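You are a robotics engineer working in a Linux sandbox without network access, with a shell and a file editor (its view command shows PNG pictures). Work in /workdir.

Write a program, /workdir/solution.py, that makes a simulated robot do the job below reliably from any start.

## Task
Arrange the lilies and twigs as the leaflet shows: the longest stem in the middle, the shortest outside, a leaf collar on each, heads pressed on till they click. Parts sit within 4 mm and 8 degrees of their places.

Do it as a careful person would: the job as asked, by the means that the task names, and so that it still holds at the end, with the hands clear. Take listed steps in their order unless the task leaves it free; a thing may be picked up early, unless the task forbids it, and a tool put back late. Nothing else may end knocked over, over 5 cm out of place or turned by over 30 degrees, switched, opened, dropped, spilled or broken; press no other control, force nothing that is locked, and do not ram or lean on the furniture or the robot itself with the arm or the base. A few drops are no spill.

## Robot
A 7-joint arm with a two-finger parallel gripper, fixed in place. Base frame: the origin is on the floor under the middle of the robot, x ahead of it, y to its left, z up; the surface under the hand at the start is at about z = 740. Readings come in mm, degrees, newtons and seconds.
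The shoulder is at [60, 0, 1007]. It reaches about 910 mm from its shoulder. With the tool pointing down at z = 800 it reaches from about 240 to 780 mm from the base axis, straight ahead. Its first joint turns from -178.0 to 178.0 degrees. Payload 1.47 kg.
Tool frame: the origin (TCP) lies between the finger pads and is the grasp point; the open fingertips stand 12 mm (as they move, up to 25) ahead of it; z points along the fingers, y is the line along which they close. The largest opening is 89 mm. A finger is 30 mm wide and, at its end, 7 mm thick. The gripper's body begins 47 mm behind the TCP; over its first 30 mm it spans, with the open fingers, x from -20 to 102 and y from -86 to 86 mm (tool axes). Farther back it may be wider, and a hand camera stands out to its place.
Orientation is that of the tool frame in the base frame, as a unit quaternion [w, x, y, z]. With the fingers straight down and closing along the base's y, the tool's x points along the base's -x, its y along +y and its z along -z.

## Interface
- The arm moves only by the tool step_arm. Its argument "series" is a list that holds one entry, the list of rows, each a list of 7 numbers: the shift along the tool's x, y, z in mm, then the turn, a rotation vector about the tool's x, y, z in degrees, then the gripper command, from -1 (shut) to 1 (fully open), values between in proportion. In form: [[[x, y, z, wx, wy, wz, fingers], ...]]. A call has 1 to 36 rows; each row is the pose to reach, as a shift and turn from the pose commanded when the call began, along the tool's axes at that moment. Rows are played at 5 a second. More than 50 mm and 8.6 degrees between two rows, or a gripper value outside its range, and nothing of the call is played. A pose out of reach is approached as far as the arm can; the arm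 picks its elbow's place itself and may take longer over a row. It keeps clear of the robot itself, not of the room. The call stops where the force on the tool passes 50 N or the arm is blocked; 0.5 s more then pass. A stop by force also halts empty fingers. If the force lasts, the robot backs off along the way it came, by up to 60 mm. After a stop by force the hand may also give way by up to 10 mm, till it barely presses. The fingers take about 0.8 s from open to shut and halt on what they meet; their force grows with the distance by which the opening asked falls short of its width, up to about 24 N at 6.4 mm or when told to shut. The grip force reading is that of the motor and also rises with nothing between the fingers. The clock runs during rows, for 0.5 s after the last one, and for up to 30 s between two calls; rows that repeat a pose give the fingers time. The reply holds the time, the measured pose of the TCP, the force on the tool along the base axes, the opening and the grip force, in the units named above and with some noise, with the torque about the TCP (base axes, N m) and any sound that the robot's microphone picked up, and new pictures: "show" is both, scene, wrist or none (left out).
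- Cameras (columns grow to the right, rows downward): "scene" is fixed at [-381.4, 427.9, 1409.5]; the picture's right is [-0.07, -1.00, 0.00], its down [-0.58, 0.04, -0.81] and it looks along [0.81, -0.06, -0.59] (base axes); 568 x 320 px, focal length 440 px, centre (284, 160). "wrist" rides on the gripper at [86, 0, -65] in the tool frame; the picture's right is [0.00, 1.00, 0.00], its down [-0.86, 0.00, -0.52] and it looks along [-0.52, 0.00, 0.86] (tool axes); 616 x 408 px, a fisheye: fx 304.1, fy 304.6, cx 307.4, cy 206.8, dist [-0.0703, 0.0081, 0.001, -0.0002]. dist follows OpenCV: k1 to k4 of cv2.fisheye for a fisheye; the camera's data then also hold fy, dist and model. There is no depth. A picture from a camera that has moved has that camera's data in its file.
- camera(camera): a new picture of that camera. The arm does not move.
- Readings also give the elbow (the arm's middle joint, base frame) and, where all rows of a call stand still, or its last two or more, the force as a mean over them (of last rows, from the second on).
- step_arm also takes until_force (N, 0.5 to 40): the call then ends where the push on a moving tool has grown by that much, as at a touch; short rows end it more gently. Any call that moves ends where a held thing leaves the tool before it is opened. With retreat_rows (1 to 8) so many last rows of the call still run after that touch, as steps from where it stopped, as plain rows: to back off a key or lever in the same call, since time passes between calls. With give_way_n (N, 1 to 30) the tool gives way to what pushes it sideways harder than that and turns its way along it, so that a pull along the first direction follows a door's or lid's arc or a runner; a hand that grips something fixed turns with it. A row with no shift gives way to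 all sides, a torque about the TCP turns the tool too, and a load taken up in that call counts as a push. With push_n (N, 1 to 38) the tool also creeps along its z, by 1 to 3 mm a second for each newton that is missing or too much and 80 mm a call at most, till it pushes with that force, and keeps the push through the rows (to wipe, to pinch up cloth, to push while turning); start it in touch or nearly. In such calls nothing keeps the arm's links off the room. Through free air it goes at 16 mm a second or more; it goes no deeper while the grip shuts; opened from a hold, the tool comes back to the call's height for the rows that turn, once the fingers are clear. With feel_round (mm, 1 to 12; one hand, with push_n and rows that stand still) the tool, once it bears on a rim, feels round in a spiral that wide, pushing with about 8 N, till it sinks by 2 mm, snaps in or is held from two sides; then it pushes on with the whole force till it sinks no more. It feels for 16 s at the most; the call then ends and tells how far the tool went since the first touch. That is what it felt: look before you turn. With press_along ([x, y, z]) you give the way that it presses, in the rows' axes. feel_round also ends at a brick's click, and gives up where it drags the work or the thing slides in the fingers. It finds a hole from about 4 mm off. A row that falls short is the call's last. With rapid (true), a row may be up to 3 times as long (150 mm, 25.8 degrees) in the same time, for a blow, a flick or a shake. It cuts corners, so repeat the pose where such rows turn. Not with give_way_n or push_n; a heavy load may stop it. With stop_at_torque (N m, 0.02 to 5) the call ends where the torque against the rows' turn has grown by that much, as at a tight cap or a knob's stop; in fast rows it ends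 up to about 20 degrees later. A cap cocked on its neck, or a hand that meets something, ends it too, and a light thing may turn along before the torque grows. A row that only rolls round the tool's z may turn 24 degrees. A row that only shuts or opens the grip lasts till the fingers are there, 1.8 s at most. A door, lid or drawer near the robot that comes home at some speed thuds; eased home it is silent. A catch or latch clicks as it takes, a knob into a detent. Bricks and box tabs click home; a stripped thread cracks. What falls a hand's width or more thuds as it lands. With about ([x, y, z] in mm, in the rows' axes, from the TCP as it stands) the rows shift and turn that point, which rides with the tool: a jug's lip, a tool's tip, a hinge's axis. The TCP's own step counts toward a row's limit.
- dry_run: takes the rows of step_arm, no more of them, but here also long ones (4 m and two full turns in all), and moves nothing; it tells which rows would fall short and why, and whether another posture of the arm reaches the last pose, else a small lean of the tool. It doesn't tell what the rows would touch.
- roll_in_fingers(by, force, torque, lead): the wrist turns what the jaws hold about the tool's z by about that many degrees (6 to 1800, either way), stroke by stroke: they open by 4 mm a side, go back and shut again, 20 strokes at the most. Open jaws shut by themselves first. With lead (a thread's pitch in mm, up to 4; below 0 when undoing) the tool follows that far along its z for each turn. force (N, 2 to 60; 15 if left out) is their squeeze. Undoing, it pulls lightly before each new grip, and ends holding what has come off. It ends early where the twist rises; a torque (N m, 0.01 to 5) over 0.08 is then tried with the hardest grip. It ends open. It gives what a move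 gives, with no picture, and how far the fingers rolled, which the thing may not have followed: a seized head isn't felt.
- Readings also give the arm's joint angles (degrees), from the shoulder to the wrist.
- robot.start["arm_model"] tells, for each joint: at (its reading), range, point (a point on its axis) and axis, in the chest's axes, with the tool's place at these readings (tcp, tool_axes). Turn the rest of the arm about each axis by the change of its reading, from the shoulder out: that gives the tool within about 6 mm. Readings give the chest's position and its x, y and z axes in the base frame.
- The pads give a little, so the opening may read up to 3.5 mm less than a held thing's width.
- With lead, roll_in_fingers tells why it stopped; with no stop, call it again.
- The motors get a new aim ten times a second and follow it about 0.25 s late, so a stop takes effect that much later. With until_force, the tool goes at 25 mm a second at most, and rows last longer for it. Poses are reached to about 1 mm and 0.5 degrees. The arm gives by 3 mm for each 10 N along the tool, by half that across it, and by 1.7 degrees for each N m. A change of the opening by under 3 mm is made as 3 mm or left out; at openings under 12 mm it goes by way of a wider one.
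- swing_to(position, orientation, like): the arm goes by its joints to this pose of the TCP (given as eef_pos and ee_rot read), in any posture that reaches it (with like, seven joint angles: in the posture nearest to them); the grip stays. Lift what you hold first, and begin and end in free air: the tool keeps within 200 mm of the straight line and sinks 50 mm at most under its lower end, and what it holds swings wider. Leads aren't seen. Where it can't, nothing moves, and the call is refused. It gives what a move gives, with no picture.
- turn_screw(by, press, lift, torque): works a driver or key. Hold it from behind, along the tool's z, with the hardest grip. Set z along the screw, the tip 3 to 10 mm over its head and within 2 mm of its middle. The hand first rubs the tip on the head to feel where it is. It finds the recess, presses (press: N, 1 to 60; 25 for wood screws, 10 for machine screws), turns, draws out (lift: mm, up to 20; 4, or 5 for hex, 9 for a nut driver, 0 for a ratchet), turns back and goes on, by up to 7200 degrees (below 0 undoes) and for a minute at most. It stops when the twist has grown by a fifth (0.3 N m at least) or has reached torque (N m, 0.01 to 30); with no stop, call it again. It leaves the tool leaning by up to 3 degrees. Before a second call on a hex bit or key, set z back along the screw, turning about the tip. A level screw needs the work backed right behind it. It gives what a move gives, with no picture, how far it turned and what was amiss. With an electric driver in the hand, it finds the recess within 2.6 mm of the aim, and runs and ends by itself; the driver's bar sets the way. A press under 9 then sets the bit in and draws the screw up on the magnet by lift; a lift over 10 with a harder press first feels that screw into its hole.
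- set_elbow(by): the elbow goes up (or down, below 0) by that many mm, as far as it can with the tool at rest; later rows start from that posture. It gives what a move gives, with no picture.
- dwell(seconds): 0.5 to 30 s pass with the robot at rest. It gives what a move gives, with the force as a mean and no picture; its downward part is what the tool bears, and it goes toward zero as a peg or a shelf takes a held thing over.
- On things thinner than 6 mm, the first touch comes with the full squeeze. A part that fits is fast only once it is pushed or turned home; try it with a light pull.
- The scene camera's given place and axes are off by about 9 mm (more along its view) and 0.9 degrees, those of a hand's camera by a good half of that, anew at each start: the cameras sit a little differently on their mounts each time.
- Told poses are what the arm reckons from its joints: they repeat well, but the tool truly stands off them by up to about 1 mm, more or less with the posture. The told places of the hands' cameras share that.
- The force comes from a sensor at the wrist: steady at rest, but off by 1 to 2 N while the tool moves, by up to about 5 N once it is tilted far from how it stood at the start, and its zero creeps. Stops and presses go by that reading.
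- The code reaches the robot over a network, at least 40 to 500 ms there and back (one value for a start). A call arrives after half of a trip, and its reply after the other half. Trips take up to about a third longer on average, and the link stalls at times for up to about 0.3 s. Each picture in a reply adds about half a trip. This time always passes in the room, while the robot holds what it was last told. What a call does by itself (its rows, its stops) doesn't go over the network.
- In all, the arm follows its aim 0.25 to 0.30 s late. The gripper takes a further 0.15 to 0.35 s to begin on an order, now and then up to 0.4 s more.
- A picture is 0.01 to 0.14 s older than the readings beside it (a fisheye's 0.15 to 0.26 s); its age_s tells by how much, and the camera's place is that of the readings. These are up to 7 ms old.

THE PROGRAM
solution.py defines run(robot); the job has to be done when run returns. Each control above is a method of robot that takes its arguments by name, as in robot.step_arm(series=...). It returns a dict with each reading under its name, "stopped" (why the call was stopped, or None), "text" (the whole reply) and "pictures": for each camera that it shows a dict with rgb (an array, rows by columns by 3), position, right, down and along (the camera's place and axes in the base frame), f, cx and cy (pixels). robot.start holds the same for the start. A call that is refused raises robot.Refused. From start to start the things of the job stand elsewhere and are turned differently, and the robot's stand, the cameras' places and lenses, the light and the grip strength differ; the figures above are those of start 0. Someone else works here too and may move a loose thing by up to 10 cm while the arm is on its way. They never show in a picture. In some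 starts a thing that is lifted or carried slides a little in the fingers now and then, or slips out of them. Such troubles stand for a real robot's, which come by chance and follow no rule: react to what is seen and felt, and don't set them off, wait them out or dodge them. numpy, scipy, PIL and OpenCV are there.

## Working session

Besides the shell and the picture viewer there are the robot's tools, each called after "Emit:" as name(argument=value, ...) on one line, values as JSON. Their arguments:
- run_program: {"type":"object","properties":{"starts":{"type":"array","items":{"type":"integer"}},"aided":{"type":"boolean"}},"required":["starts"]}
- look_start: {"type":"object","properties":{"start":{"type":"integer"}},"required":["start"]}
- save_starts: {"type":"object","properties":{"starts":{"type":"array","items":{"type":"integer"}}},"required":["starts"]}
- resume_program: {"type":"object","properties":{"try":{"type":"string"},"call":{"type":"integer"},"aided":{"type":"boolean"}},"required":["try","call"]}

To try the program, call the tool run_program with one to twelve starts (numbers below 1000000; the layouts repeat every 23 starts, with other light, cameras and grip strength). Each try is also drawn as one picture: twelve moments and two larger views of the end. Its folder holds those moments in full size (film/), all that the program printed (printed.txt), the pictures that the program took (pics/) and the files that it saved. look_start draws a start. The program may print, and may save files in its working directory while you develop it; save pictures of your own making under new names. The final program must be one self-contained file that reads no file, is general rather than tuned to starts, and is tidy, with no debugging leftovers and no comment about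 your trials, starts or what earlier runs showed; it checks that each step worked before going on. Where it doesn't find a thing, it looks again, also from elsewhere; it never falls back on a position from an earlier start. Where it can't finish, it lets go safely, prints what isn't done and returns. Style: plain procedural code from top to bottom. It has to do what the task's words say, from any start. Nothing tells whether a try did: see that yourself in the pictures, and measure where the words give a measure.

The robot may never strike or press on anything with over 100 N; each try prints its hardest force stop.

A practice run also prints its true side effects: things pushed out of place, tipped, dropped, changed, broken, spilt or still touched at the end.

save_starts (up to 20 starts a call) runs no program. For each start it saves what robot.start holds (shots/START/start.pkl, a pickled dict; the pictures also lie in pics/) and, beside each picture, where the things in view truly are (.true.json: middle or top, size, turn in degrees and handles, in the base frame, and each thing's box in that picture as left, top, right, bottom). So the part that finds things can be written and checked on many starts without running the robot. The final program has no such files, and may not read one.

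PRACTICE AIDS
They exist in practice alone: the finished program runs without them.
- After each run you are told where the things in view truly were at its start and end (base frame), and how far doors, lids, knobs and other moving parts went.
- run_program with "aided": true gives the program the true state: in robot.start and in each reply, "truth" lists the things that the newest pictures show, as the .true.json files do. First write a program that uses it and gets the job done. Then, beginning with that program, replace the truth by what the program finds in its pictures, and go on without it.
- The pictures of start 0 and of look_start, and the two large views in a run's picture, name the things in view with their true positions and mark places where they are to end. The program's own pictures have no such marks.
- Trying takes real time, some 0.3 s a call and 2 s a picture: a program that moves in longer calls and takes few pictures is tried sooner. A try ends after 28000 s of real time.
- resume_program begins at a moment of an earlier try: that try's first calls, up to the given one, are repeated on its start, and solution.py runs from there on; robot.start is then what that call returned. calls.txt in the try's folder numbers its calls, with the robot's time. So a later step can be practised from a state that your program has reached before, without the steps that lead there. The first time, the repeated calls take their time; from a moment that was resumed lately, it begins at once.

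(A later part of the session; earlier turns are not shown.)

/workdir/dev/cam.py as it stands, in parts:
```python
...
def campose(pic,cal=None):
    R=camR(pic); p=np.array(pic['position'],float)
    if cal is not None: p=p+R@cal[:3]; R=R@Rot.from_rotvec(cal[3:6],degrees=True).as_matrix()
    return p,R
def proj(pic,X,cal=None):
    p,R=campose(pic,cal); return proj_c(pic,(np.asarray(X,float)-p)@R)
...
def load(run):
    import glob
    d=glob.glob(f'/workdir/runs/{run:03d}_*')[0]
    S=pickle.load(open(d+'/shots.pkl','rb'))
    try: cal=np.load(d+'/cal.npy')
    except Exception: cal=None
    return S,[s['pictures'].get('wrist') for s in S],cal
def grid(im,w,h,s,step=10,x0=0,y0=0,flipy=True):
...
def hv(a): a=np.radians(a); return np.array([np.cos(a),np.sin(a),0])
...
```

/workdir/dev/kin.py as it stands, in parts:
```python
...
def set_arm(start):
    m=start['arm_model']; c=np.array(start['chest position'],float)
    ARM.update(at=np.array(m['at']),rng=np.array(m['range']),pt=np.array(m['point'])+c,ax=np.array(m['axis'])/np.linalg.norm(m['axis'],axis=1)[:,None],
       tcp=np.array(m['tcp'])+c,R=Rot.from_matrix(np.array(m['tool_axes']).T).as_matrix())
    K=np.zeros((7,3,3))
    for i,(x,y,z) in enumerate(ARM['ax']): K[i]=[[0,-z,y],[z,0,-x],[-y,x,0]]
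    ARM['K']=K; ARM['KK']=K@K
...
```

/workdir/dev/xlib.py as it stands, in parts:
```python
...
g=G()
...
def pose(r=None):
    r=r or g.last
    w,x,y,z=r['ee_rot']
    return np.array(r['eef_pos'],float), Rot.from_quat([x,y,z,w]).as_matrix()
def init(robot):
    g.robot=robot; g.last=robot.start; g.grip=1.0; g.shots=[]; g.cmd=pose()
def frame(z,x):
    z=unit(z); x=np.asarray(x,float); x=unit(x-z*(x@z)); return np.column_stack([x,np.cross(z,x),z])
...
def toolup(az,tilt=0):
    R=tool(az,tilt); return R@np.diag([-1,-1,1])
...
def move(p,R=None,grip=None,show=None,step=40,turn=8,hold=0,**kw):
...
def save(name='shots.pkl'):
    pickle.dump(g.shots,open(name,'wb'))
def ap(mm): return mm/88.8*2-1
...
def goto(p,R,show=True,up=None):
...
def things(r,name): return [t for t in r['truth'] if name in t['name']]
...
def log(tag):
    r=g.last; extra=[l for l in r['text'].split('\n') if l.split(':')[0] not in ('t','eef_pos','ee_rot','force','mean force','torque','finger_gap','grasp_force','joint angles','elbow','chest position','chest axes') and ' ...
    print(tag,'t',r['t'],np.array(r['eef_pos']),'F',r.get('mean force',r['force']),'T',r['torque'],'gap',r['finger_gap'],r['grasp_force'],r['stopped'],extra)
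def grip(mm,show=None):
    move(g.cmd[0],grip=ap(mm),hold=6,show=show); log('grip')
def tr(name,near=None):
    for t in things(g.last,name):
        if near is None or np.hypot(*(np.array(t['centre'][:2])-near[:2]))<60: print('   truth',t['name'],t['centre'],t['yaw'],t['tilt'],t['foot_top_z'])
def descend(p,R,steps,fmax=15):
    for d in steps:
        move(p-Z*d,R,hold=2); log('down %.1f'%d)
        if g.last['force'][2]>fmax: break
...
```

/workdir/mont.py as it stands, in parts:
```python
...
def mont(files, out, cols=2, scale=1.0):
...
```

```bash
cd /workdir; python - <<'E'
import sys,glob; sys.path[:0]=['dev','.']
from cam import *
for d in sorted(glob.glob('runs/01[01]_*'),key=lambda s:int(s.split('start')[1])):
    t=open(d+'/printed.txt').read()
    if 'refused' not in t: continue
    S=pickle.load(open(d+'/shots.pkl','rb'))
    c=[l.split()[-1][0:2] if 'refus' not in l else 'X' for l in open(d+'/calls.txt')]
    print(d,''.join(x[-1] for x in c),[(int(np.hypot(*s['eef_pos'][:2])),int(np.degrees(np.arctan2(s['eef_pos'][1],s['eef_pos'][0])))) for s in S[:5]])
print(open('runs/010_start1/calls.txt').read()[:300])
E
```

```text
runs/010_start1 twtwtwtwtwtwtwtwtwtwt [(471, -22), (359, 8), (360, 40), (599, 35), (601, 12)]
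runs/010_start4 twtwtwtwtwtwtwtwtwtwtwt [(400, -66), (360, 2), (359, 28), (359, 55), (599, 30)]
runs/010_start5 wtwtwtwtwtwtwtwtwtwtwt [(414, 6), (359, -2), (360, 23), (359, 49), (599, 35)]
runs/010_start7 twtwtwtwtwtwtwtwtwtwt [(534, -38), (359, -16), (359, 6), (360, 29), (599, 14)]
runs/010_start9 twtwtwtwtwtwtwtwtwtwtwt [(464, -9), (360, -16), (360, 16), (359, 49), (600, 29)]
runs/010_start10 twtwtwtwtwtwtwtwtwtwt [(391, 17), (360, -14), (360, 14), (359, 44), (600, 44)]
runs/010_start11 twtwtwtwtwtwtwtwtwtwtwt [(396, 0), (359, -15), (360, 15), (360, 44), (601, 24)]
runs/010_start12 twtwtwtwtwtwtwtwtwtwtwt [(453, -31), (360, -15), (359, 15), (360, 44), (599, 44)]
runs/011_start13 twtwtwtwtwtwtwtwtwtwt [(475, -37), (359, 6), (360, 34), (598, 20), (600, 1)]
runs/011_start15 twtwtwtwtwtwtwtwtwtwt [(443, 7), (360, 8), (360, 39), (599, 30), (600, 8)]
runs/011_start19 twtwtwtwtwtwtwtwtwtwt [(444, 0), (359, 0), (359, 29), (600, 39), (599, 20)]
runs/011_start20 twtwtwtwtwtwtwtwtwtwtwt [(435, 16), (360, -14), (360, 14), (360, 44), (599, 49)]
1 1.1 s step_arm
2 5.5 s swing_to
3 6.9 s step_arm
4 8.6 s swing_to
5 10.0 s step_arm
6 12.3 s swing_to
7 13.6 s step_arm
8 16.0 s swing_to
9 18.2 s step_arm
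10 20.5 s swing_to
11 22.7 s step_arm
12 25.0 s swing_to
13 27.2 s step_arm
14 29.6 s swing_to
15 31.8 s step_arm
16 34.3 s swing_to
17 35.7 s
```

```bash
cd /workdir; cat >> dev/cam.py <<'E'
def survey(s):
    import glob
    d=[x for x in sorted(glob.glob(f'/workdir/runs/0??_start{s}')) if 9<=int(x.split('/')[-1][:3])<=11][0]
    S=pickle.load(open(d+'/shots.pkl','rb')); T=[]
    for r in S:
        for t in r['truth']:
            if not any(t['name']==o['name'] and np.linalg.norm(np.subtract(t['centre'],o['centre']))<12 for o in T): T.append(t)
    return S,T
E
python - <<'E'
import sys,glob; sys.path[:0]=['dev','.']
from cam import *; from mont import mont
from collections import Counter
ims=[]
for s in range(23):
    S,T=survey(s); c=Counter(t['name'] for t in T)
    print(s,len(T),[ (k,v) for k,v in c.items() if 'green' not in k and 'twig' not in k and 'stand' not in k and 'lily' not in k and 'board' not in k], [(t['name'][0],t['tilt'],int(np.hypot(*t['centre'][:2]))) for t in T if 'lily head' in t['name']])
    st=[t for t in T if 'stand' in t['name']][0]; a=45 if np.arctan2(st['centre'][1],st['centre'][0])>.5 else 0
    best=None
    for r in S[1:]:
        p=r['pictures']['wrist']; o=hv(a)*600+[0,0,752]
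        w,h,sc=1400,760,.43
        A,B=np.meshgrid((np.arange(int(w*sc))+.5)/sc-w/2,(np.arange(int(h*sc))+.5)/sc-h/2)
        X=o+A[...,None]*hv(a-90)-B[...,None]*hv(a); uv=proj(p,X).astype(np.float32)
        d=np.linalg.norm(X-p['position'],axis=-1); d[(uv[...,1]<2)|(uv[...,1]>255)|(np.abs(uv[...,0]-307)>280)]=1e4
        im=cv2.remap(np.ascontiguousarray(p['rgb'][...,::-1]),uv[...,0],uv[...,1],cv2.INTER_CUBIC)
        if best is None: best=im*0; bd=d*0+1e4
        k=d<bd; best[k]=im[k]; bd[k]=d[k]
    cv2.putText(best,str(s),(5,25),0,.9,(0,0,255),2); ims.append(best)
mont(ims[:12],'v/a.png',3,1); mont(ims[12:],'v/b.png',3,1)
print([t for t in T if 'leaflet' in t['name'] or 'rack' in t['name'] or 'board' in t['name']])
E
```

```text
0 16 [] [('w', 73, 422)]
1 16 [] [('w', 73, 675)]
2 21 [] [('w', 73, 887), ('y', 73, 788), ('w', 67, 537), ('y', 73, 767), ('w', 74, 663)]
3 16 [] [('w', 74, 852)]
4 20 [] [('w', 78, 244), ('y', 73, 398), ('w', 74, 494), ('y', 74, 724), ('w', 73, 468)]
5 21 [] [('w', 73, 678), ('y', 74, 579), ('w', 63, 814), ('y', 84, 713), ('w', 0, 745)]
6 16 [] [('w', 74, 584)]
7 16 [] [('w', 73, 770)]
8 16 [] [('w', 74, 833)]
9 18 [] [('w', 77, 771), ('y', 75, 588), ('w', 74, 690)]
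10 16 [] [('w', 73, 592)]
11 17 [] [('w', 73, 854), ('y', 85, 613)]
12 16 [] [('w', 74, 586)]
13 16 [] [('w', 73, 584)]
14 16 [] [('w', 74, 712)]
15 19 [] [('w', 86, 542), ('y', 67, 744), ('w', 83, 634), ('y', 73, 778)]
16 16 [] [('w', 78, 594)]
17 18 [] [('w', 74, 461), ('y', 73, 420), ('w', 73, 645)]
18 18 [] [('w', 73, 487), ('y', 73, 606), ('w', 73, 728)]
19 16 [] [('w', 73, 398)]
20 18 [] [('w', 67, 324), ('y', 73, 804), ('w', 74, 573)]
21 17 [] [('w', 72, 440), ('y', 77, 721)]
22 16 [] [('w', 77, 731)]
[]
```

View /workdir/v/a.png

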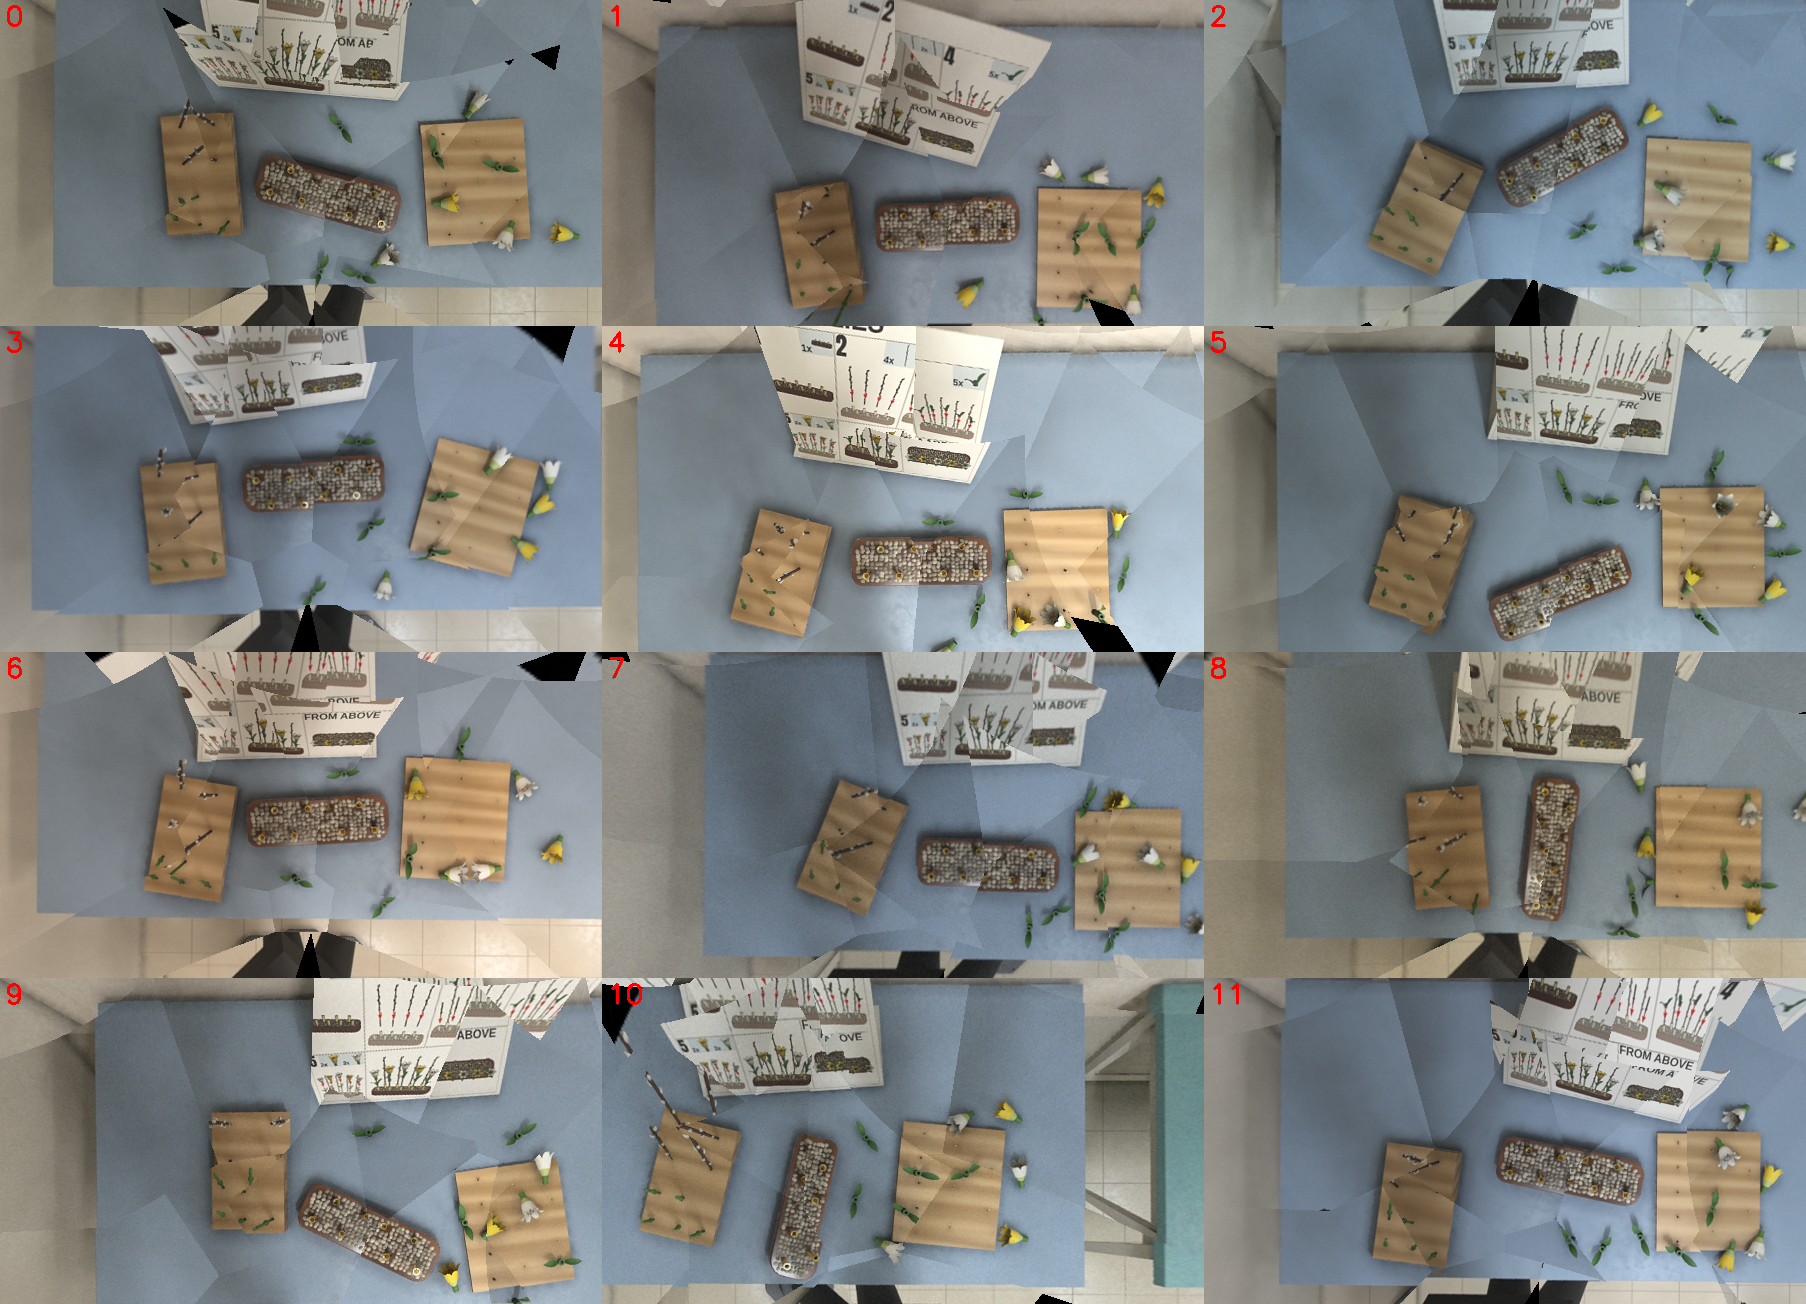

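View /workdir/v/b.png

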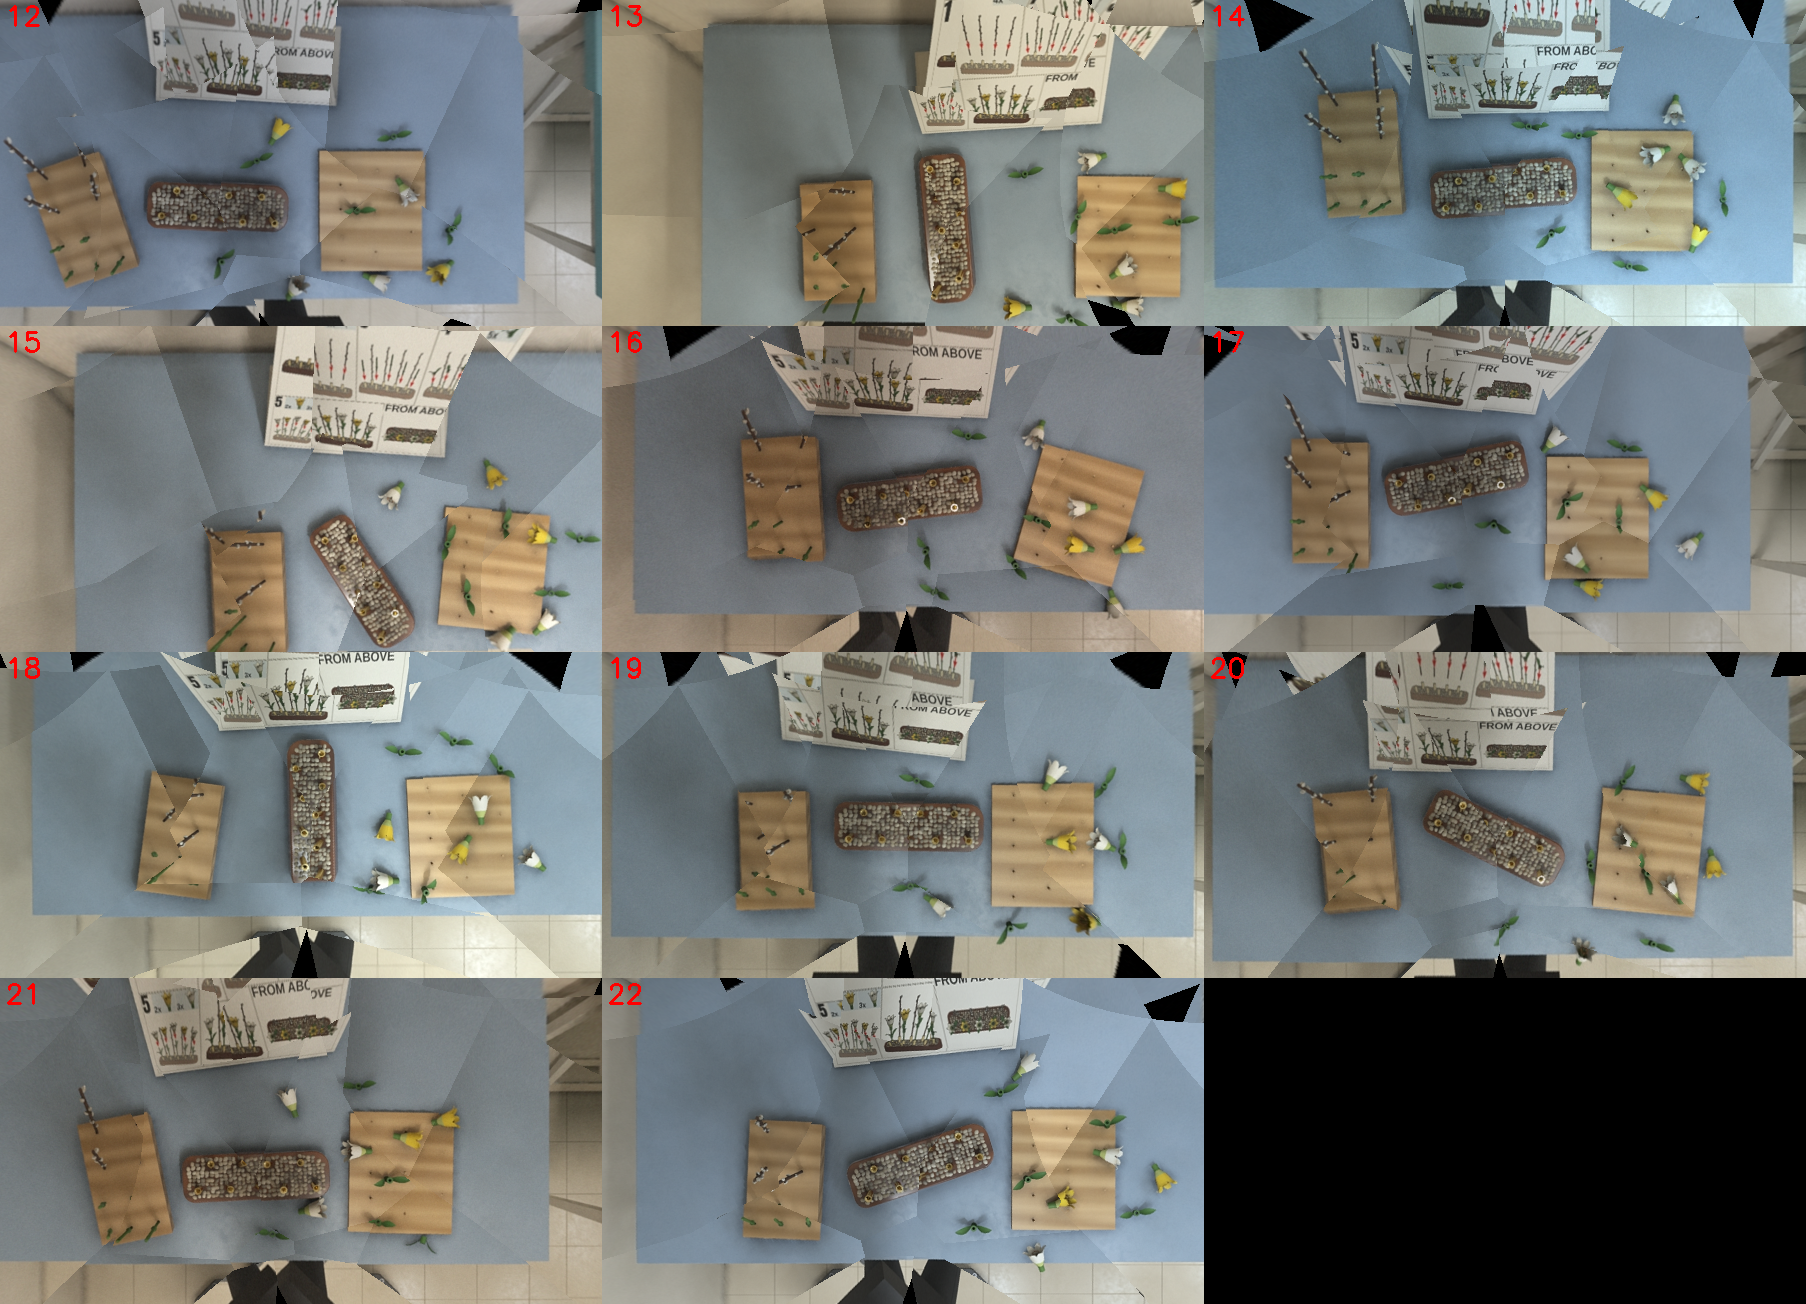

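```bash
cd /workdir; python - <<'E'
import sys,glob; sys.path[:0]=['dev','.']
from cam import *; from mont import mont
ims=[]
for s in [0,1,3,4,6,7,8,12,13,14,16,18]:
    S,T=survey(s); U=[]
    for r in S[-3:]:
        rgb=cv2.GaussianBlur(r['pictures']['wrist']['rgb'].astype(np.float32),(0,0),.8)[:260,60:556]+3
        U.append(np.log(rgb[...,[0,2]]/rgb[...,1:2]).reshape(-1,2)); 
        U[-1]=np.c_[U[-1],rgb.reshape(-1,3)]
    U=np.concatenate(U); b=U[:,1]-U[:,0]; ref=np.median(U[(b>np.percentile(b,70))],axis=0)
    print(s,ref)
    q=U[:,:2]-ref[:2]+[-.17,.12]
    x=np.clip(((q[:,0]+1)*200).astype(int),0,399); y=np.clip(((.4-q[:,1])*200).astype(int),0,399)
    H=np.zeros((400,400,4)); np.add.at(H,(y,x),np.c_[U[:,2:][:,::-1],np.ones(len(U))])
    im=np.where(H[...,3:]>0,np.clip(H[...,:3]/(H[...,3:]+1e-9)*1.4,0,255),40).astype(np.uint8)
    for k in np.arange(-1,1,.2): cv2.line(im,(int((k+1)*200),390),(int((k+1)*200),399),(255,255,255))
    for k in np.arange(-1.6,.4,.2): cv2.line(im,(0,int((.4-k)*200)),(9,int((.4-k)*200)),(255,255,255))
    cv2.line(im,(200,0),(200,399),(0,0,255)); cv2.line(im,(0,80),(399,80),(0,0,255)); cv2.putText(im,str(s),(15,25),0,.7,(0,0,255),2); ims.append(im)
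mont(ims,'v/a.png',4,1)
E
```

```text
0 [ -0.09   0.06 119.33 131.27 139.34]
1 [ -0.07   0.08 117.92 127.01 137.32]
3 [ -0.11   0.12 121.26 136.12 154.35]
4 [ -0.09   0.07 153.07 167.82 179.87]
6 [ -0.04   0.04 132.68 138.57 145.22]
7 [ -0.13   0.13 113.93 129.99 147.22]
8 [ -0.08   0.02 119.09 128.98 132.37]
12 [ -0.13   0.14 102.38 116.36 133.75]
13 [ -0.06  -0.02 135.52 144.92 143.1 ]
14 [ -0.23   0.14 107.18 135.91 157.02]
16 [ -0.04   0.04 117.22 121.63 126.69]
18 [ -0.13   0.07 141.98 162.4  174.87]
```

View /workdir/v/a.png

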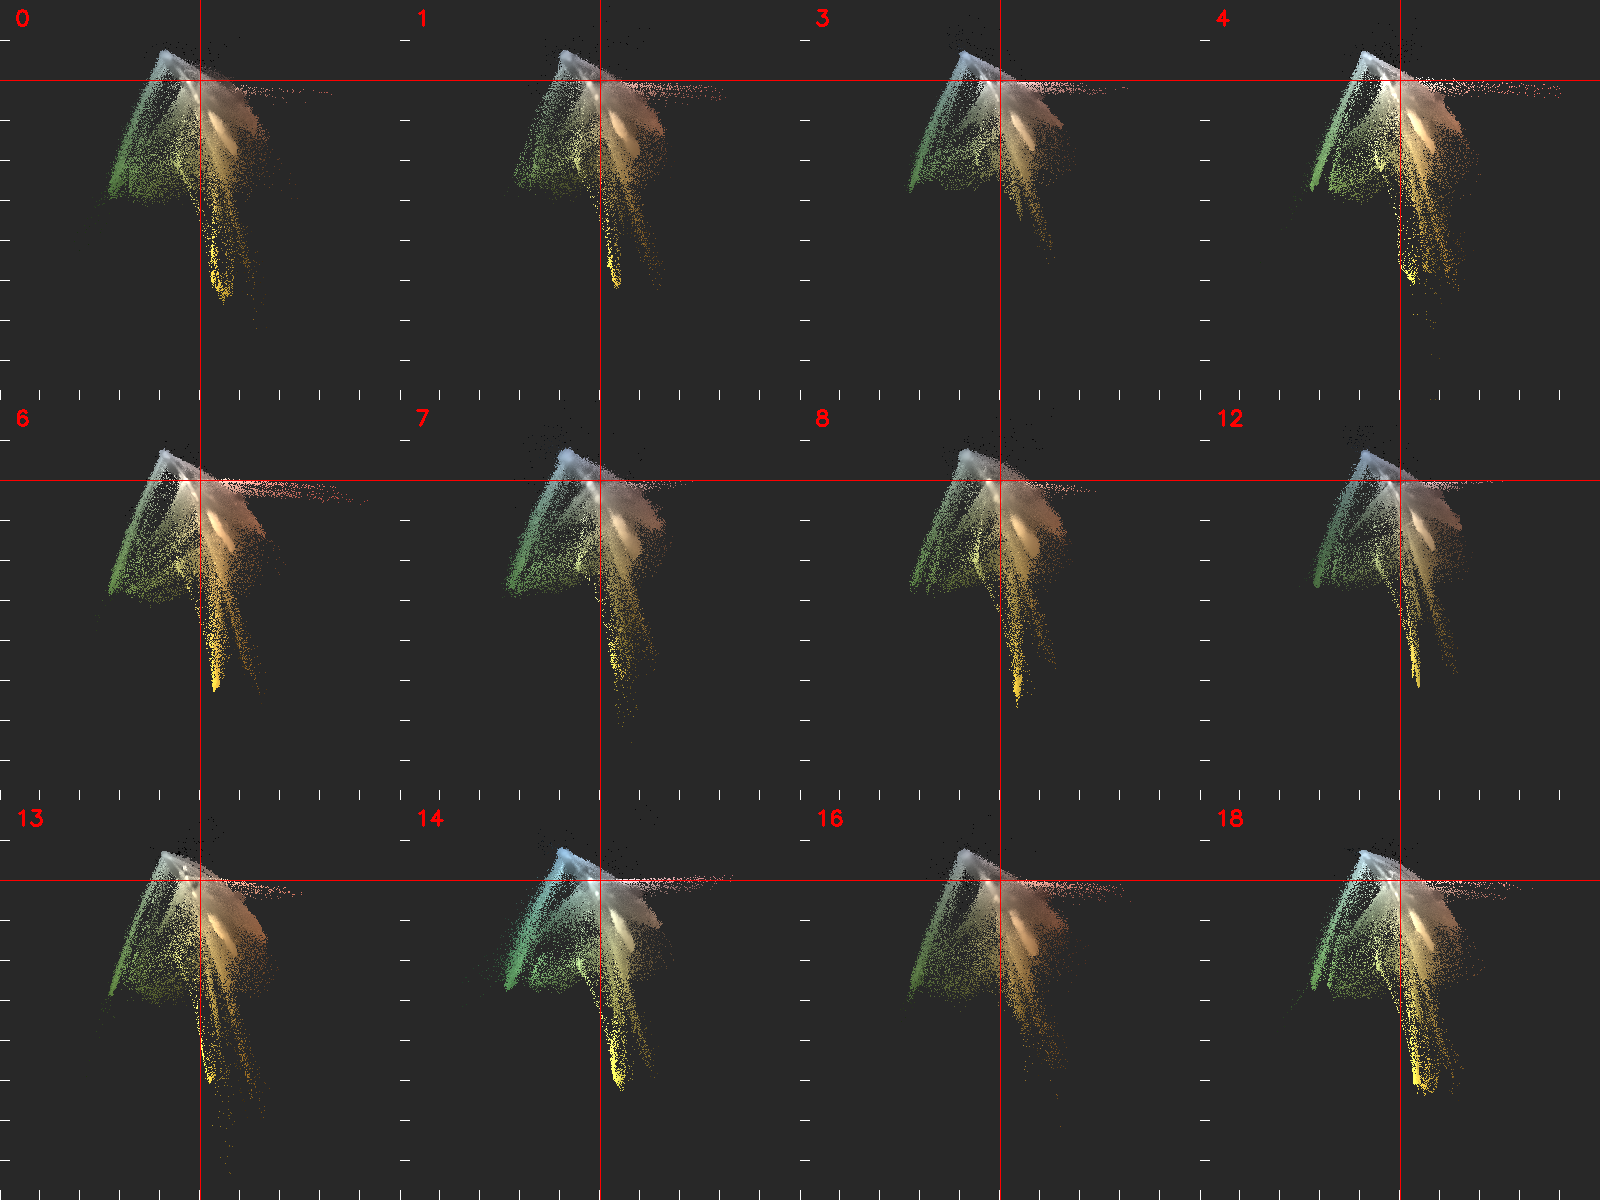

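```bash
cd /workdir; cat > dev/e7.py <<'E'
def run(robot):
    init(robot); set_arm(robot.start)
    # leaves across the fingers
    c=np.array([599,-147,766.]); R=toolup(23-90); g.grip=1
    goto(c+Z*150,R,False); move(c-Z*10+Z*14,hold=1,until_force=4); log('open over leaves')
    for mm in (70,50,30,0): move(g.cmd[0]-Z*0,grip=ap(mm),hold=6,show='wrist' if mm in(50,0) else None); log('leafwise %d'%mm)
    tr('collar',c); grip(88); move(c+Z*150)
    # tilted about the leaves
    c=np.array([569,-228,740.]); t=np.radians(30); z=hv(-1)*np.sin(t)-Z*np.cos(t); R=frame(z,hv(-91))
    p=c+Z*10.8-z*24; g.grip=ap(26)
    goto(p-z*100,R,False); move(p,hold=1,until_force=4); move(p,hold=2,show='wrist'); log('tilted'); grip(0,'wrist'); move(p+Z*60,hold=2,show='wrist'); tr('collar',c); log('lifted')
    move(p+Z*5); grip(30); move(p+Z*150,show='wrist',hold=1); tr('collar',c)
    # cup from above
    el=np.radians(17); a=hv(182)*np.cos(el)+Z*np.sin(el); m=np.array([620.4,-333.7,746.4]); c=m+a*48
    R=toolup(2); g.grip=ap(70); p=c+Z*10
    goto(p+Z*100,R,False); move(p,until_force=4); move(p,hold=2,show='wrist'); log('cup'); grip(0,'wrist'); tr('head',c); move(p+Z*80,hold=2,show='wrist'); log('lifted'); tr('head',c)
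    move(p+Z*2); grip(70); move(p+Z*150,hold=1,show='wrist'); tr('head',c)
    # upright head: poke inside, then from outside
    h=[t for t in things(g.last,'head') if t['tilt']<5]; print(h); c=np.array(h[0]['centre']); top=h[0]['foot_top_z'][1]
    R=toolup(-30,0); g.grip=-1; goto([c[0],c[1],top+60],R); move([c[0],c[1],top-25],until_force=3); log('poke'); move(pose()[0],hold=1,show='wrist'); move([c[0],c[1],top+50]); tr('head',c)
    grip(75); move([c[0],c[1],top-4],until_force=4); grip(0,'wrist'); move([c[0],c[1],top+60],hold=2,show='wrist'); log('lifted'); tr('head',c)
    move([c[0],c[1],top-3],until_force=5); grip(80); move([c[0],c[1],1080]); tr('head',c)
    # twig
    for c,dz in (([453,137],10),([529,113],25)):
        R=toolup(15); g.grip=ap(34); goto([*c,1050],R); move([*c,959-dz],until_force=4); move(g.cmd[0],hold=1,show='wrist'); grip(0,'wrist'); move([*c,959-dz+20],hold=2,show='wrist'); log('twig'); tr('twig',np.array(c))
        move([*c,959-dz+1],until_force=5); grip(34); move([*c,1060])
    save()
E
cat dev/kin.py dev/xlib.py dev/e7.py > solution.py
```

```text
(no output)
```

Emit:
run_program(starts=[5], aided=true)

```text
start 5: the program crashed; ended at 65 s after 24 calls; force stops 0; side effects: none; picture: runs/012_start5/film.png
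truly, at the start (base frame, mm): wooden flower stand middle [364.0, -133.0, 773.0], turned -69.0 degrees; short green stem middle [356.0, 280.0, 796.0], turned -108.0 degrees; green leaf collar middle [445.0, -648.0, 755.0], turned -84.0 degrees; medium green stem middle [413.0, 262.0, 808.0], turned -108.0 degrees; green leaf collar middle [569.0, -228.0, 755.0], turned 89.0 degrees; long green stem middle [395.0, 204.0, 821.0], turned -108.0 degrees; green leaf collar middle [298.0, -465.0, 755.0], turned 41.0 degrees; medium green stem middle [319.0, 165.0, 808.0], turned -108.0 degrees; green leaf collar middle [644.0, -493.0, 755.0], turned -22.0 degrees; short green stem middle [337.0, 223.0, 796.0], turned -108.0 degrees; green leaf collar middle [599.0, -147.0, 755.0], turned 23.0 degrees; brown willow twig middle [480.0, 223.0, 852.0], turned -108.0 degrees; brown willow twig middle [453.0, 137.0, 852.0], turned -108.0 degrees; brown willow twig middle [556.0, 199.0, 852.0], turned -108.0 degrees; brown willow twig middle [529.0, 113.0, 852.0], turned -108.0 degrees; white lily head middle [590.0, -335.0, 756.0], turned -58.0 degrees
truly, at the end (base frame, mm): wooden flower stand middle [364.0, -133.0, 773.0], turned -69.0 degrees; short green stem middle [356.0, 280.0, 796.0], turned -108.0 degrees; green leaf collar middle [445.0, -648.0, 755.0], turned -84.0 degrees; medium green stem middle [413.0, 262.0, 808.0], turned -108.0 degrees; green leaf collar middle [573.0, -229.0, 755.0], turned 90.0 degrees; long green stem middle [395.0, 204.0, 821.0], turned -108.0 degrees; green leaf collar middle [298.0, -465.0, 755.0], turned 41.0 degrees; medium green stem middle [319.0, 165.0, 808.0], turned -108.0 degrees; green leaf collar middle [644.0, -493.0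, 755.0], turned -22.0 degrees; short green stem middle [337.0, 223.0, 796.0], turned -108.0 degrees; green leaf collar middle [599.0, -147.0, 755.0], turned 23.0 degrees; brown willow twig middle [480.0, 223.0, 852.0], turned -108.0 degrees; brown willow twig middle [453.0, 137.0, 852.0], turned -108.0 degrees; brown willow twig middle [556.0, 199.0, 852.0], turned -108.0 degrees; brown willow twig middle [529.0, 113.0, 852.0], turned -108.0 degrees; white lily head middle [591.0, -334.0, 756.0], turned -57.0 degrees
open over leaves t 11.6 [ 599.  -146.   770.1] F [-0.2, 0.1, 0.0] T [-0.01, -0.03, 0.0] gap 88.8 0.0 None []
leafwise 70 t 14.5 [ 599.1 -146.   770.6] F [-0.28, 0.1, 0.63] T [0.0, -0.01, 0.0] gap 83.5 27.9 None []
leafwise 50 t 16.7 [ 599.1 -146.   770.6] F [-0.12, 0.08, 1.02] T [-0.03, -0.03, 0.0] gap 83.5 27.8 None []
leafwise 30 t 19.1 [ 599.1 -146.   770.6] F [-0.14, 0.09, 1.04] T [-0.01, -0.04, 0.0] gap 83.5 28.2 None []
leafwise 0 t 21.3 [ 599.1 -146.   770.6] F [-0.14, 0.11, 1.03] T [-0.03, -0.02, 0.01] gap 83.5 27.9 None []
   truth green leaf collar [599.0, -147.0, 755.0] 23.0 0 [740.0, 771.0]
grip t 23.9 [ 598.7 -145.9  770. ] F [-0.17, 0.12, 0.22] T [-0.02, -0.02, 0.0] gap 88.3 0.0 None []
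tilted t 34.2 [ 556.9 -228.1  770.9] F [-0.3, 0.05, 0.11] T [-0.01, -0.04, 0.0] gap 25.6 0.0 None []
grip t 37.2 [ 556.9 -228.1  770.9] F [-0.31, 0.01, -0.03] T [-0.01, -0.05, -0.01] gap 14.1 27.7 None []
   truth green leaf collar [564.0, -228.0, 818.0] 89.0 28 [801.0, 835.0]
lifted t 39.0 [ 556.4 -227.8  831.5] F [-0.12, 0.21, 0.28] T [0.02, -0.07, 0.01] gap 14.1 27.6 None []
grip t 43.1 [ 556.6 -228.3  775.9] F [-0.12, 0.08, 0.0] T [-0.01, -0.01, -0.01] gap 30.1 0.0 None []
   truth green leaf collar [573.0, -229.0, 755.0] 90.0 0 [740.0, 771.0]
cup t 53.9 [ 574.5 -335.6  771.5] F [-0.15, -0.1, 0.1] T [0.0, -0.03, 0.01] gap 70.1 0.0 None []
grip t 56.8 [ 575.2 -337.2  774. ] F [-1.08, -0.61, 3.29] T [-0.15, 0.04, -0.02] gap 56.0 27.6 None []
   truth white lily head [591.0, -336.0, 756.0] -56.0 73 [712.0, 800.0]
lifted t 58.8 [ 575.1 -335.4  851.1] F [-0.39, 0.19, 0.34] T [-0.01, -0.01, 0.01] gap 56.0 27.5 None []
   truth white lily head [591.0, -334.0, 833.0] -56.0 73 [789.0, 877.0]
grip t 62.8 [ 575.3 -335.5  772.9] F [0.1, -0.02, 0.49] T [-0.01, -0.01, 0.01] gap 69.6 0.0 None []
   truth white lily head [591.0, -334.0, 756.0] -57.0 73 [712.0, 800.0]
[]
Traceback (most recent call last):
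  File "solution.py", line 149, in run
    h=[t for t in things(g.last,'head') if t['tilt']<5]; print(h); c=np.array(h[0]['centre']); top=h[0]['foot_top_z'][1]
                                                                              ~^^^
IndexError: list index out of range
```

```bash
cd /workdir; python - <<'E'
import sys; sys.path[:0]=['dev','.']
from cam import *
S,T=survey(5); print([t for t in T if 'head' in t['name'] and t['tilt']<5], [t for t in T if 'green' not in t['name'] and 'head' not in t['name'] and 'twig' not in t['name']])
for s in (2,8,21): print([t for t in survey(s)[1] if 'collar' in t['name'] and t['tilt']>3])
E
cat > dev/e7.py <<'E'
def tips_tool(m,a,u,phi):
    c,s=np.cos(np.radians(phi)),np.sin(np.radians(phi)); z=-a*c+u*s; e=-a*s-u*c
    return m+a*62-z*12, frame(z,e)
def run(robot):
    init(robot); set_arm(robot.start)
    c=np.array([529,113.]); R=toolup(15); g.grip=ap(34); goto([*c,1050],R); move([*c,949],until_force=4); move(g.cmd[0],hold=1,show='wrist'); grip(0,'wrist'); move([*c,969],hold=2,show='wrist'); log('twig'); tr('twig',c)
    move([*c,950],until_force=5); grip(34); move([*c,1060])
    c=np.array([395,204.]); R=toolup(30); g.grip=ap(24); goto([*c,1050],R,False); move([*c,886],until_force=4); grip(0); move([*c,1080])
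    s=np.array([343.3,-141.]); R=toolup(-22); goto([*s,1050],R,False); move([*s,950]); move([*s,917.5],until_force=5); log('in'); grip(24); move([*s,1000],hold=1,show='wrist'); tr('long')
    el=np.radians(17); a=hv(182)*np.cos(el)+Z*np.sin(el); u=hv(182)*np.sin(el)-Z*np.cos(el); m=np.array([620.4,-333.7,746.4])
    p,R=tips_tool(m,a,u,40); g.grip=ap(68)
    goto(p-R[:,2]*100+Z*80,R,False); move(p-R[:,2]*40,hold=1,show='wrist'); move(p,until_force=4); grip(0,'wrist'); tr('head',m); move(p+Z*260,hold=2,show='wrist'); tr('head',m)
    top=np.array([*s,928.]); p,R=tips_tool(top,Z,hv(21),40)
    goto(p+Z*80,R); move(p+Z*8,hold=2,show='both'); tr('head',top); tr('long')
    descend(p,R,[0,4,8,10,12,13,14,15,16,17,18,19,20],19)
    move(g.cmd[0],show='wrist'); tr('head',top); tr('long')
    move(p-Z*12.5); grip(66); move(g.cmd[0]-R[:,2]*50,hold=2,show='both'); tr('head',top); tr('long')
    move(g.cmd[0]+Z*50)
    c=np.array([UP]); top=815
    R=toolup(-30,0); g.grip=-1; goto([c[0],c[1],top+60],R); move([c[0],c[1],top-25],until_force=3); log('poke'); move(pose()[0],hold=1,show='wrist'); move([c[0],c[1],top+50]); tr('head',c)
    grip(70); move([c[0],c[1],top+8],until_force=4); grip(0,'wrist'); move([c[0],c[1],top+60],hold=2,show='wrist'); log('lifted'); tr('head',c)
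    save()
E
```

```text
[{'name': 'white lily head', 'centre': [556.0, -497.0, 783.0], 'size': [56.0, 50.0, 63.0], 'yaw': -90.0, 'tilt': 0, 'foot_top_z': [752.0, 815.0]}] [{'name': 'wooden flower stand', 'centre': [364.0, -133.0, 773.0], 'size': [330.0, 105.0, 67.0], 'yaw': -69.0, 'tilt': 0, 'foot_top_z': [740.0, 807.0]}, {'name': 'flower peg board', 'centre': [461.0, -488.0, 750.0], 'size': [240.0, 280.0, 21.0], 'yaw': -90.0, 'tilt': 0, 'foot_top_z': [740.0, 761.0]}]
[{'name': 'green leaf collar', 'centre': [614.0, -114.0, 749.0], 'size': [84.0, 15.0, 31.0], 'yaw': 67.0, 'tilt': 80, 'foot_top_z': [732.0, 766.0]}]
[{'name': 'green leaf collar', 'centre': [549.0, 81.0, 747.0], 'size': [84.0, 15.0, 31.0], 'yaw': 52.0, 'tilt': 89, 'foot_top_z': [739.0, 755.0]}]
[{'name': 'green leaf collar', 'centre': [452.0, 57.0, 747.0], 'size': [84.0, 15.0, 31.0], 'yaw': 119.0, 'tilt': 89, 'foot_top_z': [739.0, 755.0]}]
```

```bash
cd /workdir; sed -i 's/np.array(\[UP\])/np.array([556,-497,783.])/' dev/e7.py; cat dev/kin.py dev/xlib.py dev/e7.py > solution.py
```

```text
(no output)
```

Emit:
run_program(starts=[5], aided=true)

```text
start 5: the program ran to its end; ended at 117 s after 52 calls; force stops 0; side effects: lily head4 is still touched; picture: runs/013_start5/film.png
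truly, at the start (base frame, mm): wooden flower stand middle [364.0, -133.0, 773.0], turned -69.0 degrees; short green stem middle [356.0, 280.0, 796.0], turned -108.0 degrees; green leaf collar middle [445.0, -648.0, 755.0], turned -84.0 degrees; medium green stem middle [413.0, 262.0, 808.0], turned -108.0 degrees; green leaf collar middle [569.0, -228.0, 755.0], turned 89.0 degrees; long green stem middle [395.0, 204.0, 821.0], turned -108.0 degrees; green leaf collar middle [298.0, -465.0, 755.0], turned 41.0 degrees; medium green stem middle [319.0, 165.0, 808.0], turned -108.0 degrees; green leaf collar middle [644.0, -493.0, 755.0], turned -22.0 degrees; short green stem middle [337.0, 223.0, 796.0], turned -108.0 degrees; green leaf collar middle [599.0, -147.0, 755.0], turned 23.0 degrees; brown willow twig middle [480.0, 223.0, 852.0], turned -108.0 degrees; brown willow twig middle [453.0, 137.0, 852.0], turned -108.0 degrees; brown willow twig middle [556.0, 199.0, 852.0], turned -108.0 degrees; brown willow twig middle [529.0, 113.0, 852.0], turned -108.0 degrees; white lily head middle [590.0, -335.0, 756.0], turned -58.0 degrees
truly, at the end (base frame, mm): wooden flower stand middle [364.0, -133.0, 773.0], turned -69.0 degrees; short green stem middle [356.0, 280.0, 796.0], turned -108.0 degrees; green leaf collar middle [445.0, -648.0, 755.0], turned -84.0 degrees; medium green stem middle [413.0, 262.0, 808.0], turned -108.0 degrees; green leaf collar middle [569.0, -228.0, 755.0], turned 89.0 degrees; green leaf collar middle [298.0, -465.0, 755.0], turned 41.0 degrees; green leaf collar middle [644.0, -493.0, 755.0], turned -22.0 degrees; short green stem middle [338.0, 223.0, 796.0], turned -108.0 degrees; green leaf collar middle [599.0,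 -147.0, 755.0], turned 23.0 degrees; brown willow twig middle [480.0, 222.0, 852.0], turned -108.0 degrees; brown willow twig middle [453.0, 137.0, 852.0], turned -108.0 degrees; brown willow twig middle [556.0, 198.0, 852.0], turned -108.0 degrees; brown willow twig middle [530.0, 117.0, 852.0], turned -99.0 degrees; white lily head middle [375.0, -175.0, 791.0], turned -134.0 degrees; yellow lily head middle [382.0, -436.0, 767.0], turned 53.0 degrees; white lily head middle [517.0, -629.0, 760.0], turned 165.0 degrees
01, -0.04, 0.0] gap 56.0 27.7 None []
down 8.0 t 73.1 [ 335.  -143.6  989.7] F [-0.34, -0.48, 0.03] T [-0.04, -0.06, -0.02] gap 56.0 27.4 None []
down 10.0 t 74.5 [ 334.8 -144.   988. ] F [-0.23, -0.46, 0.31] T [-0.02, -0.05, 0.0] gap 56.0 27.4 None []
down 12.0 t 75.9 [ 334.8 -143.5  985.7] F [-0.23, -0.97, 0.21] T [-0.02, -0.09, 0.0] gap 56.0 27.6 None []
down 13.0 t 77.4 [ 335.  -143.7  984.9] F [-0.19, -0.74, 0.37] T [-0.04, -0.07, -0.02] gap 56.0 27.7 None []
down 14.0 t 78.8 [ 334.9 -143.7  984. ] F [-0.12, -0.8, 0.45] T [-0.04, -0.05, -0.01] gap 56.0 27.7 None []
down 15.0 t 80.2 [ 335.  -144.2  982.8] F [-0.21, -0.79, 0.29] T [-0.03, -0.08, -0.01] gap 56.0 28.0 None []
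down 16.0 t 81.7 [ 334.8 -142.8  982.2] F [0.08, -1.19, 0.89] T [-0.03, -0.1, 0.0] gap 56.0 27.7 None []
down 17.0 t 83.1 [ 335.  -143.3  981.2] F [0.07, -1.18, 1.09] T [-0.04, -0.07, 0.0] gap 56.0 27.8 None []
down 18.0 t 84.5 [ 335.2 -143.4  980.4] F [0.09, -1.03, 1.02] T [-0.06, -0.1, -0.02] gap 56.0 27.4 None []
down 19.0 t 85.9 [ 335.8 -143.4  979.2] F [0.1, -1.27, 1.19] T [-0.05, -0.1, -0.01] gap 56.0 27.5 None []
down 20.0 t 87.3 [ 335.1 -143.6  978. ] F [0.31, -1.85, 1.49] T [-0.04, -0.1, 0.0] gap 56.0 27.6 None []
   truth white lily head [345.0, -141.0, 936.0] 174.0 3 [903.0, 969.0]
   truth long green stem [341.0, -137.0, 853.0] -171.0 4 [778.0, 928.0]
grip t 92.1 [ 335.1 -143.5  985.5] F [-0.51, -0.23, -0.14] T [0.02, -0.08, -0.01] gap 65.6 0.0 None []
   truth white lily head [375.0, -175.0, 791.0] -134.0 74 [758.0, 825.0]
   truth long green stem [341.0, -139.0, 853.0] -172.0 3 [778.0, 928.0]
MOVE [ 556. -497.  790.] err 38.602331535802364 stopped in row 2: the force on the tool changed by as much as was asked; the commanded pose now lies on the row's line, as far along as the tool got
poke t 103.6 [ 556.3 -497.3  828.6] F [-0.4, -0.1, 0.1] T [0.04, -0.05, 0.01] gap 0.0 21.9 stopped in row 2: the force on the tool changed by as much as was asked; the commanded pose now lies on the row's line, as far along as the tool got ["stopped in row 2: the force on the tool changed by as much as was asked; the commanded pose now lies on the row's line, as far along as the tool got"]
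grip t 109.1 [ 555.7 -497.   864.8] F [-0.1, -0.19, -0.09] T [0.03, -0.02, 0.01] gap 70.4 0.1 None []
grip t 114.4 [ 555.5 -497.2  823.2] F [-0.04, -0.1, 1.15] T [0.0, 0.0, 0.01] gap 49.6 28.1 None []
lifted t 116.2 [ 555.3 -496.7  874.4] F [-0.38, 0.1, 0.18] T [0.03, -0.03, 0.01] gap 49.6 28.1 None []
```

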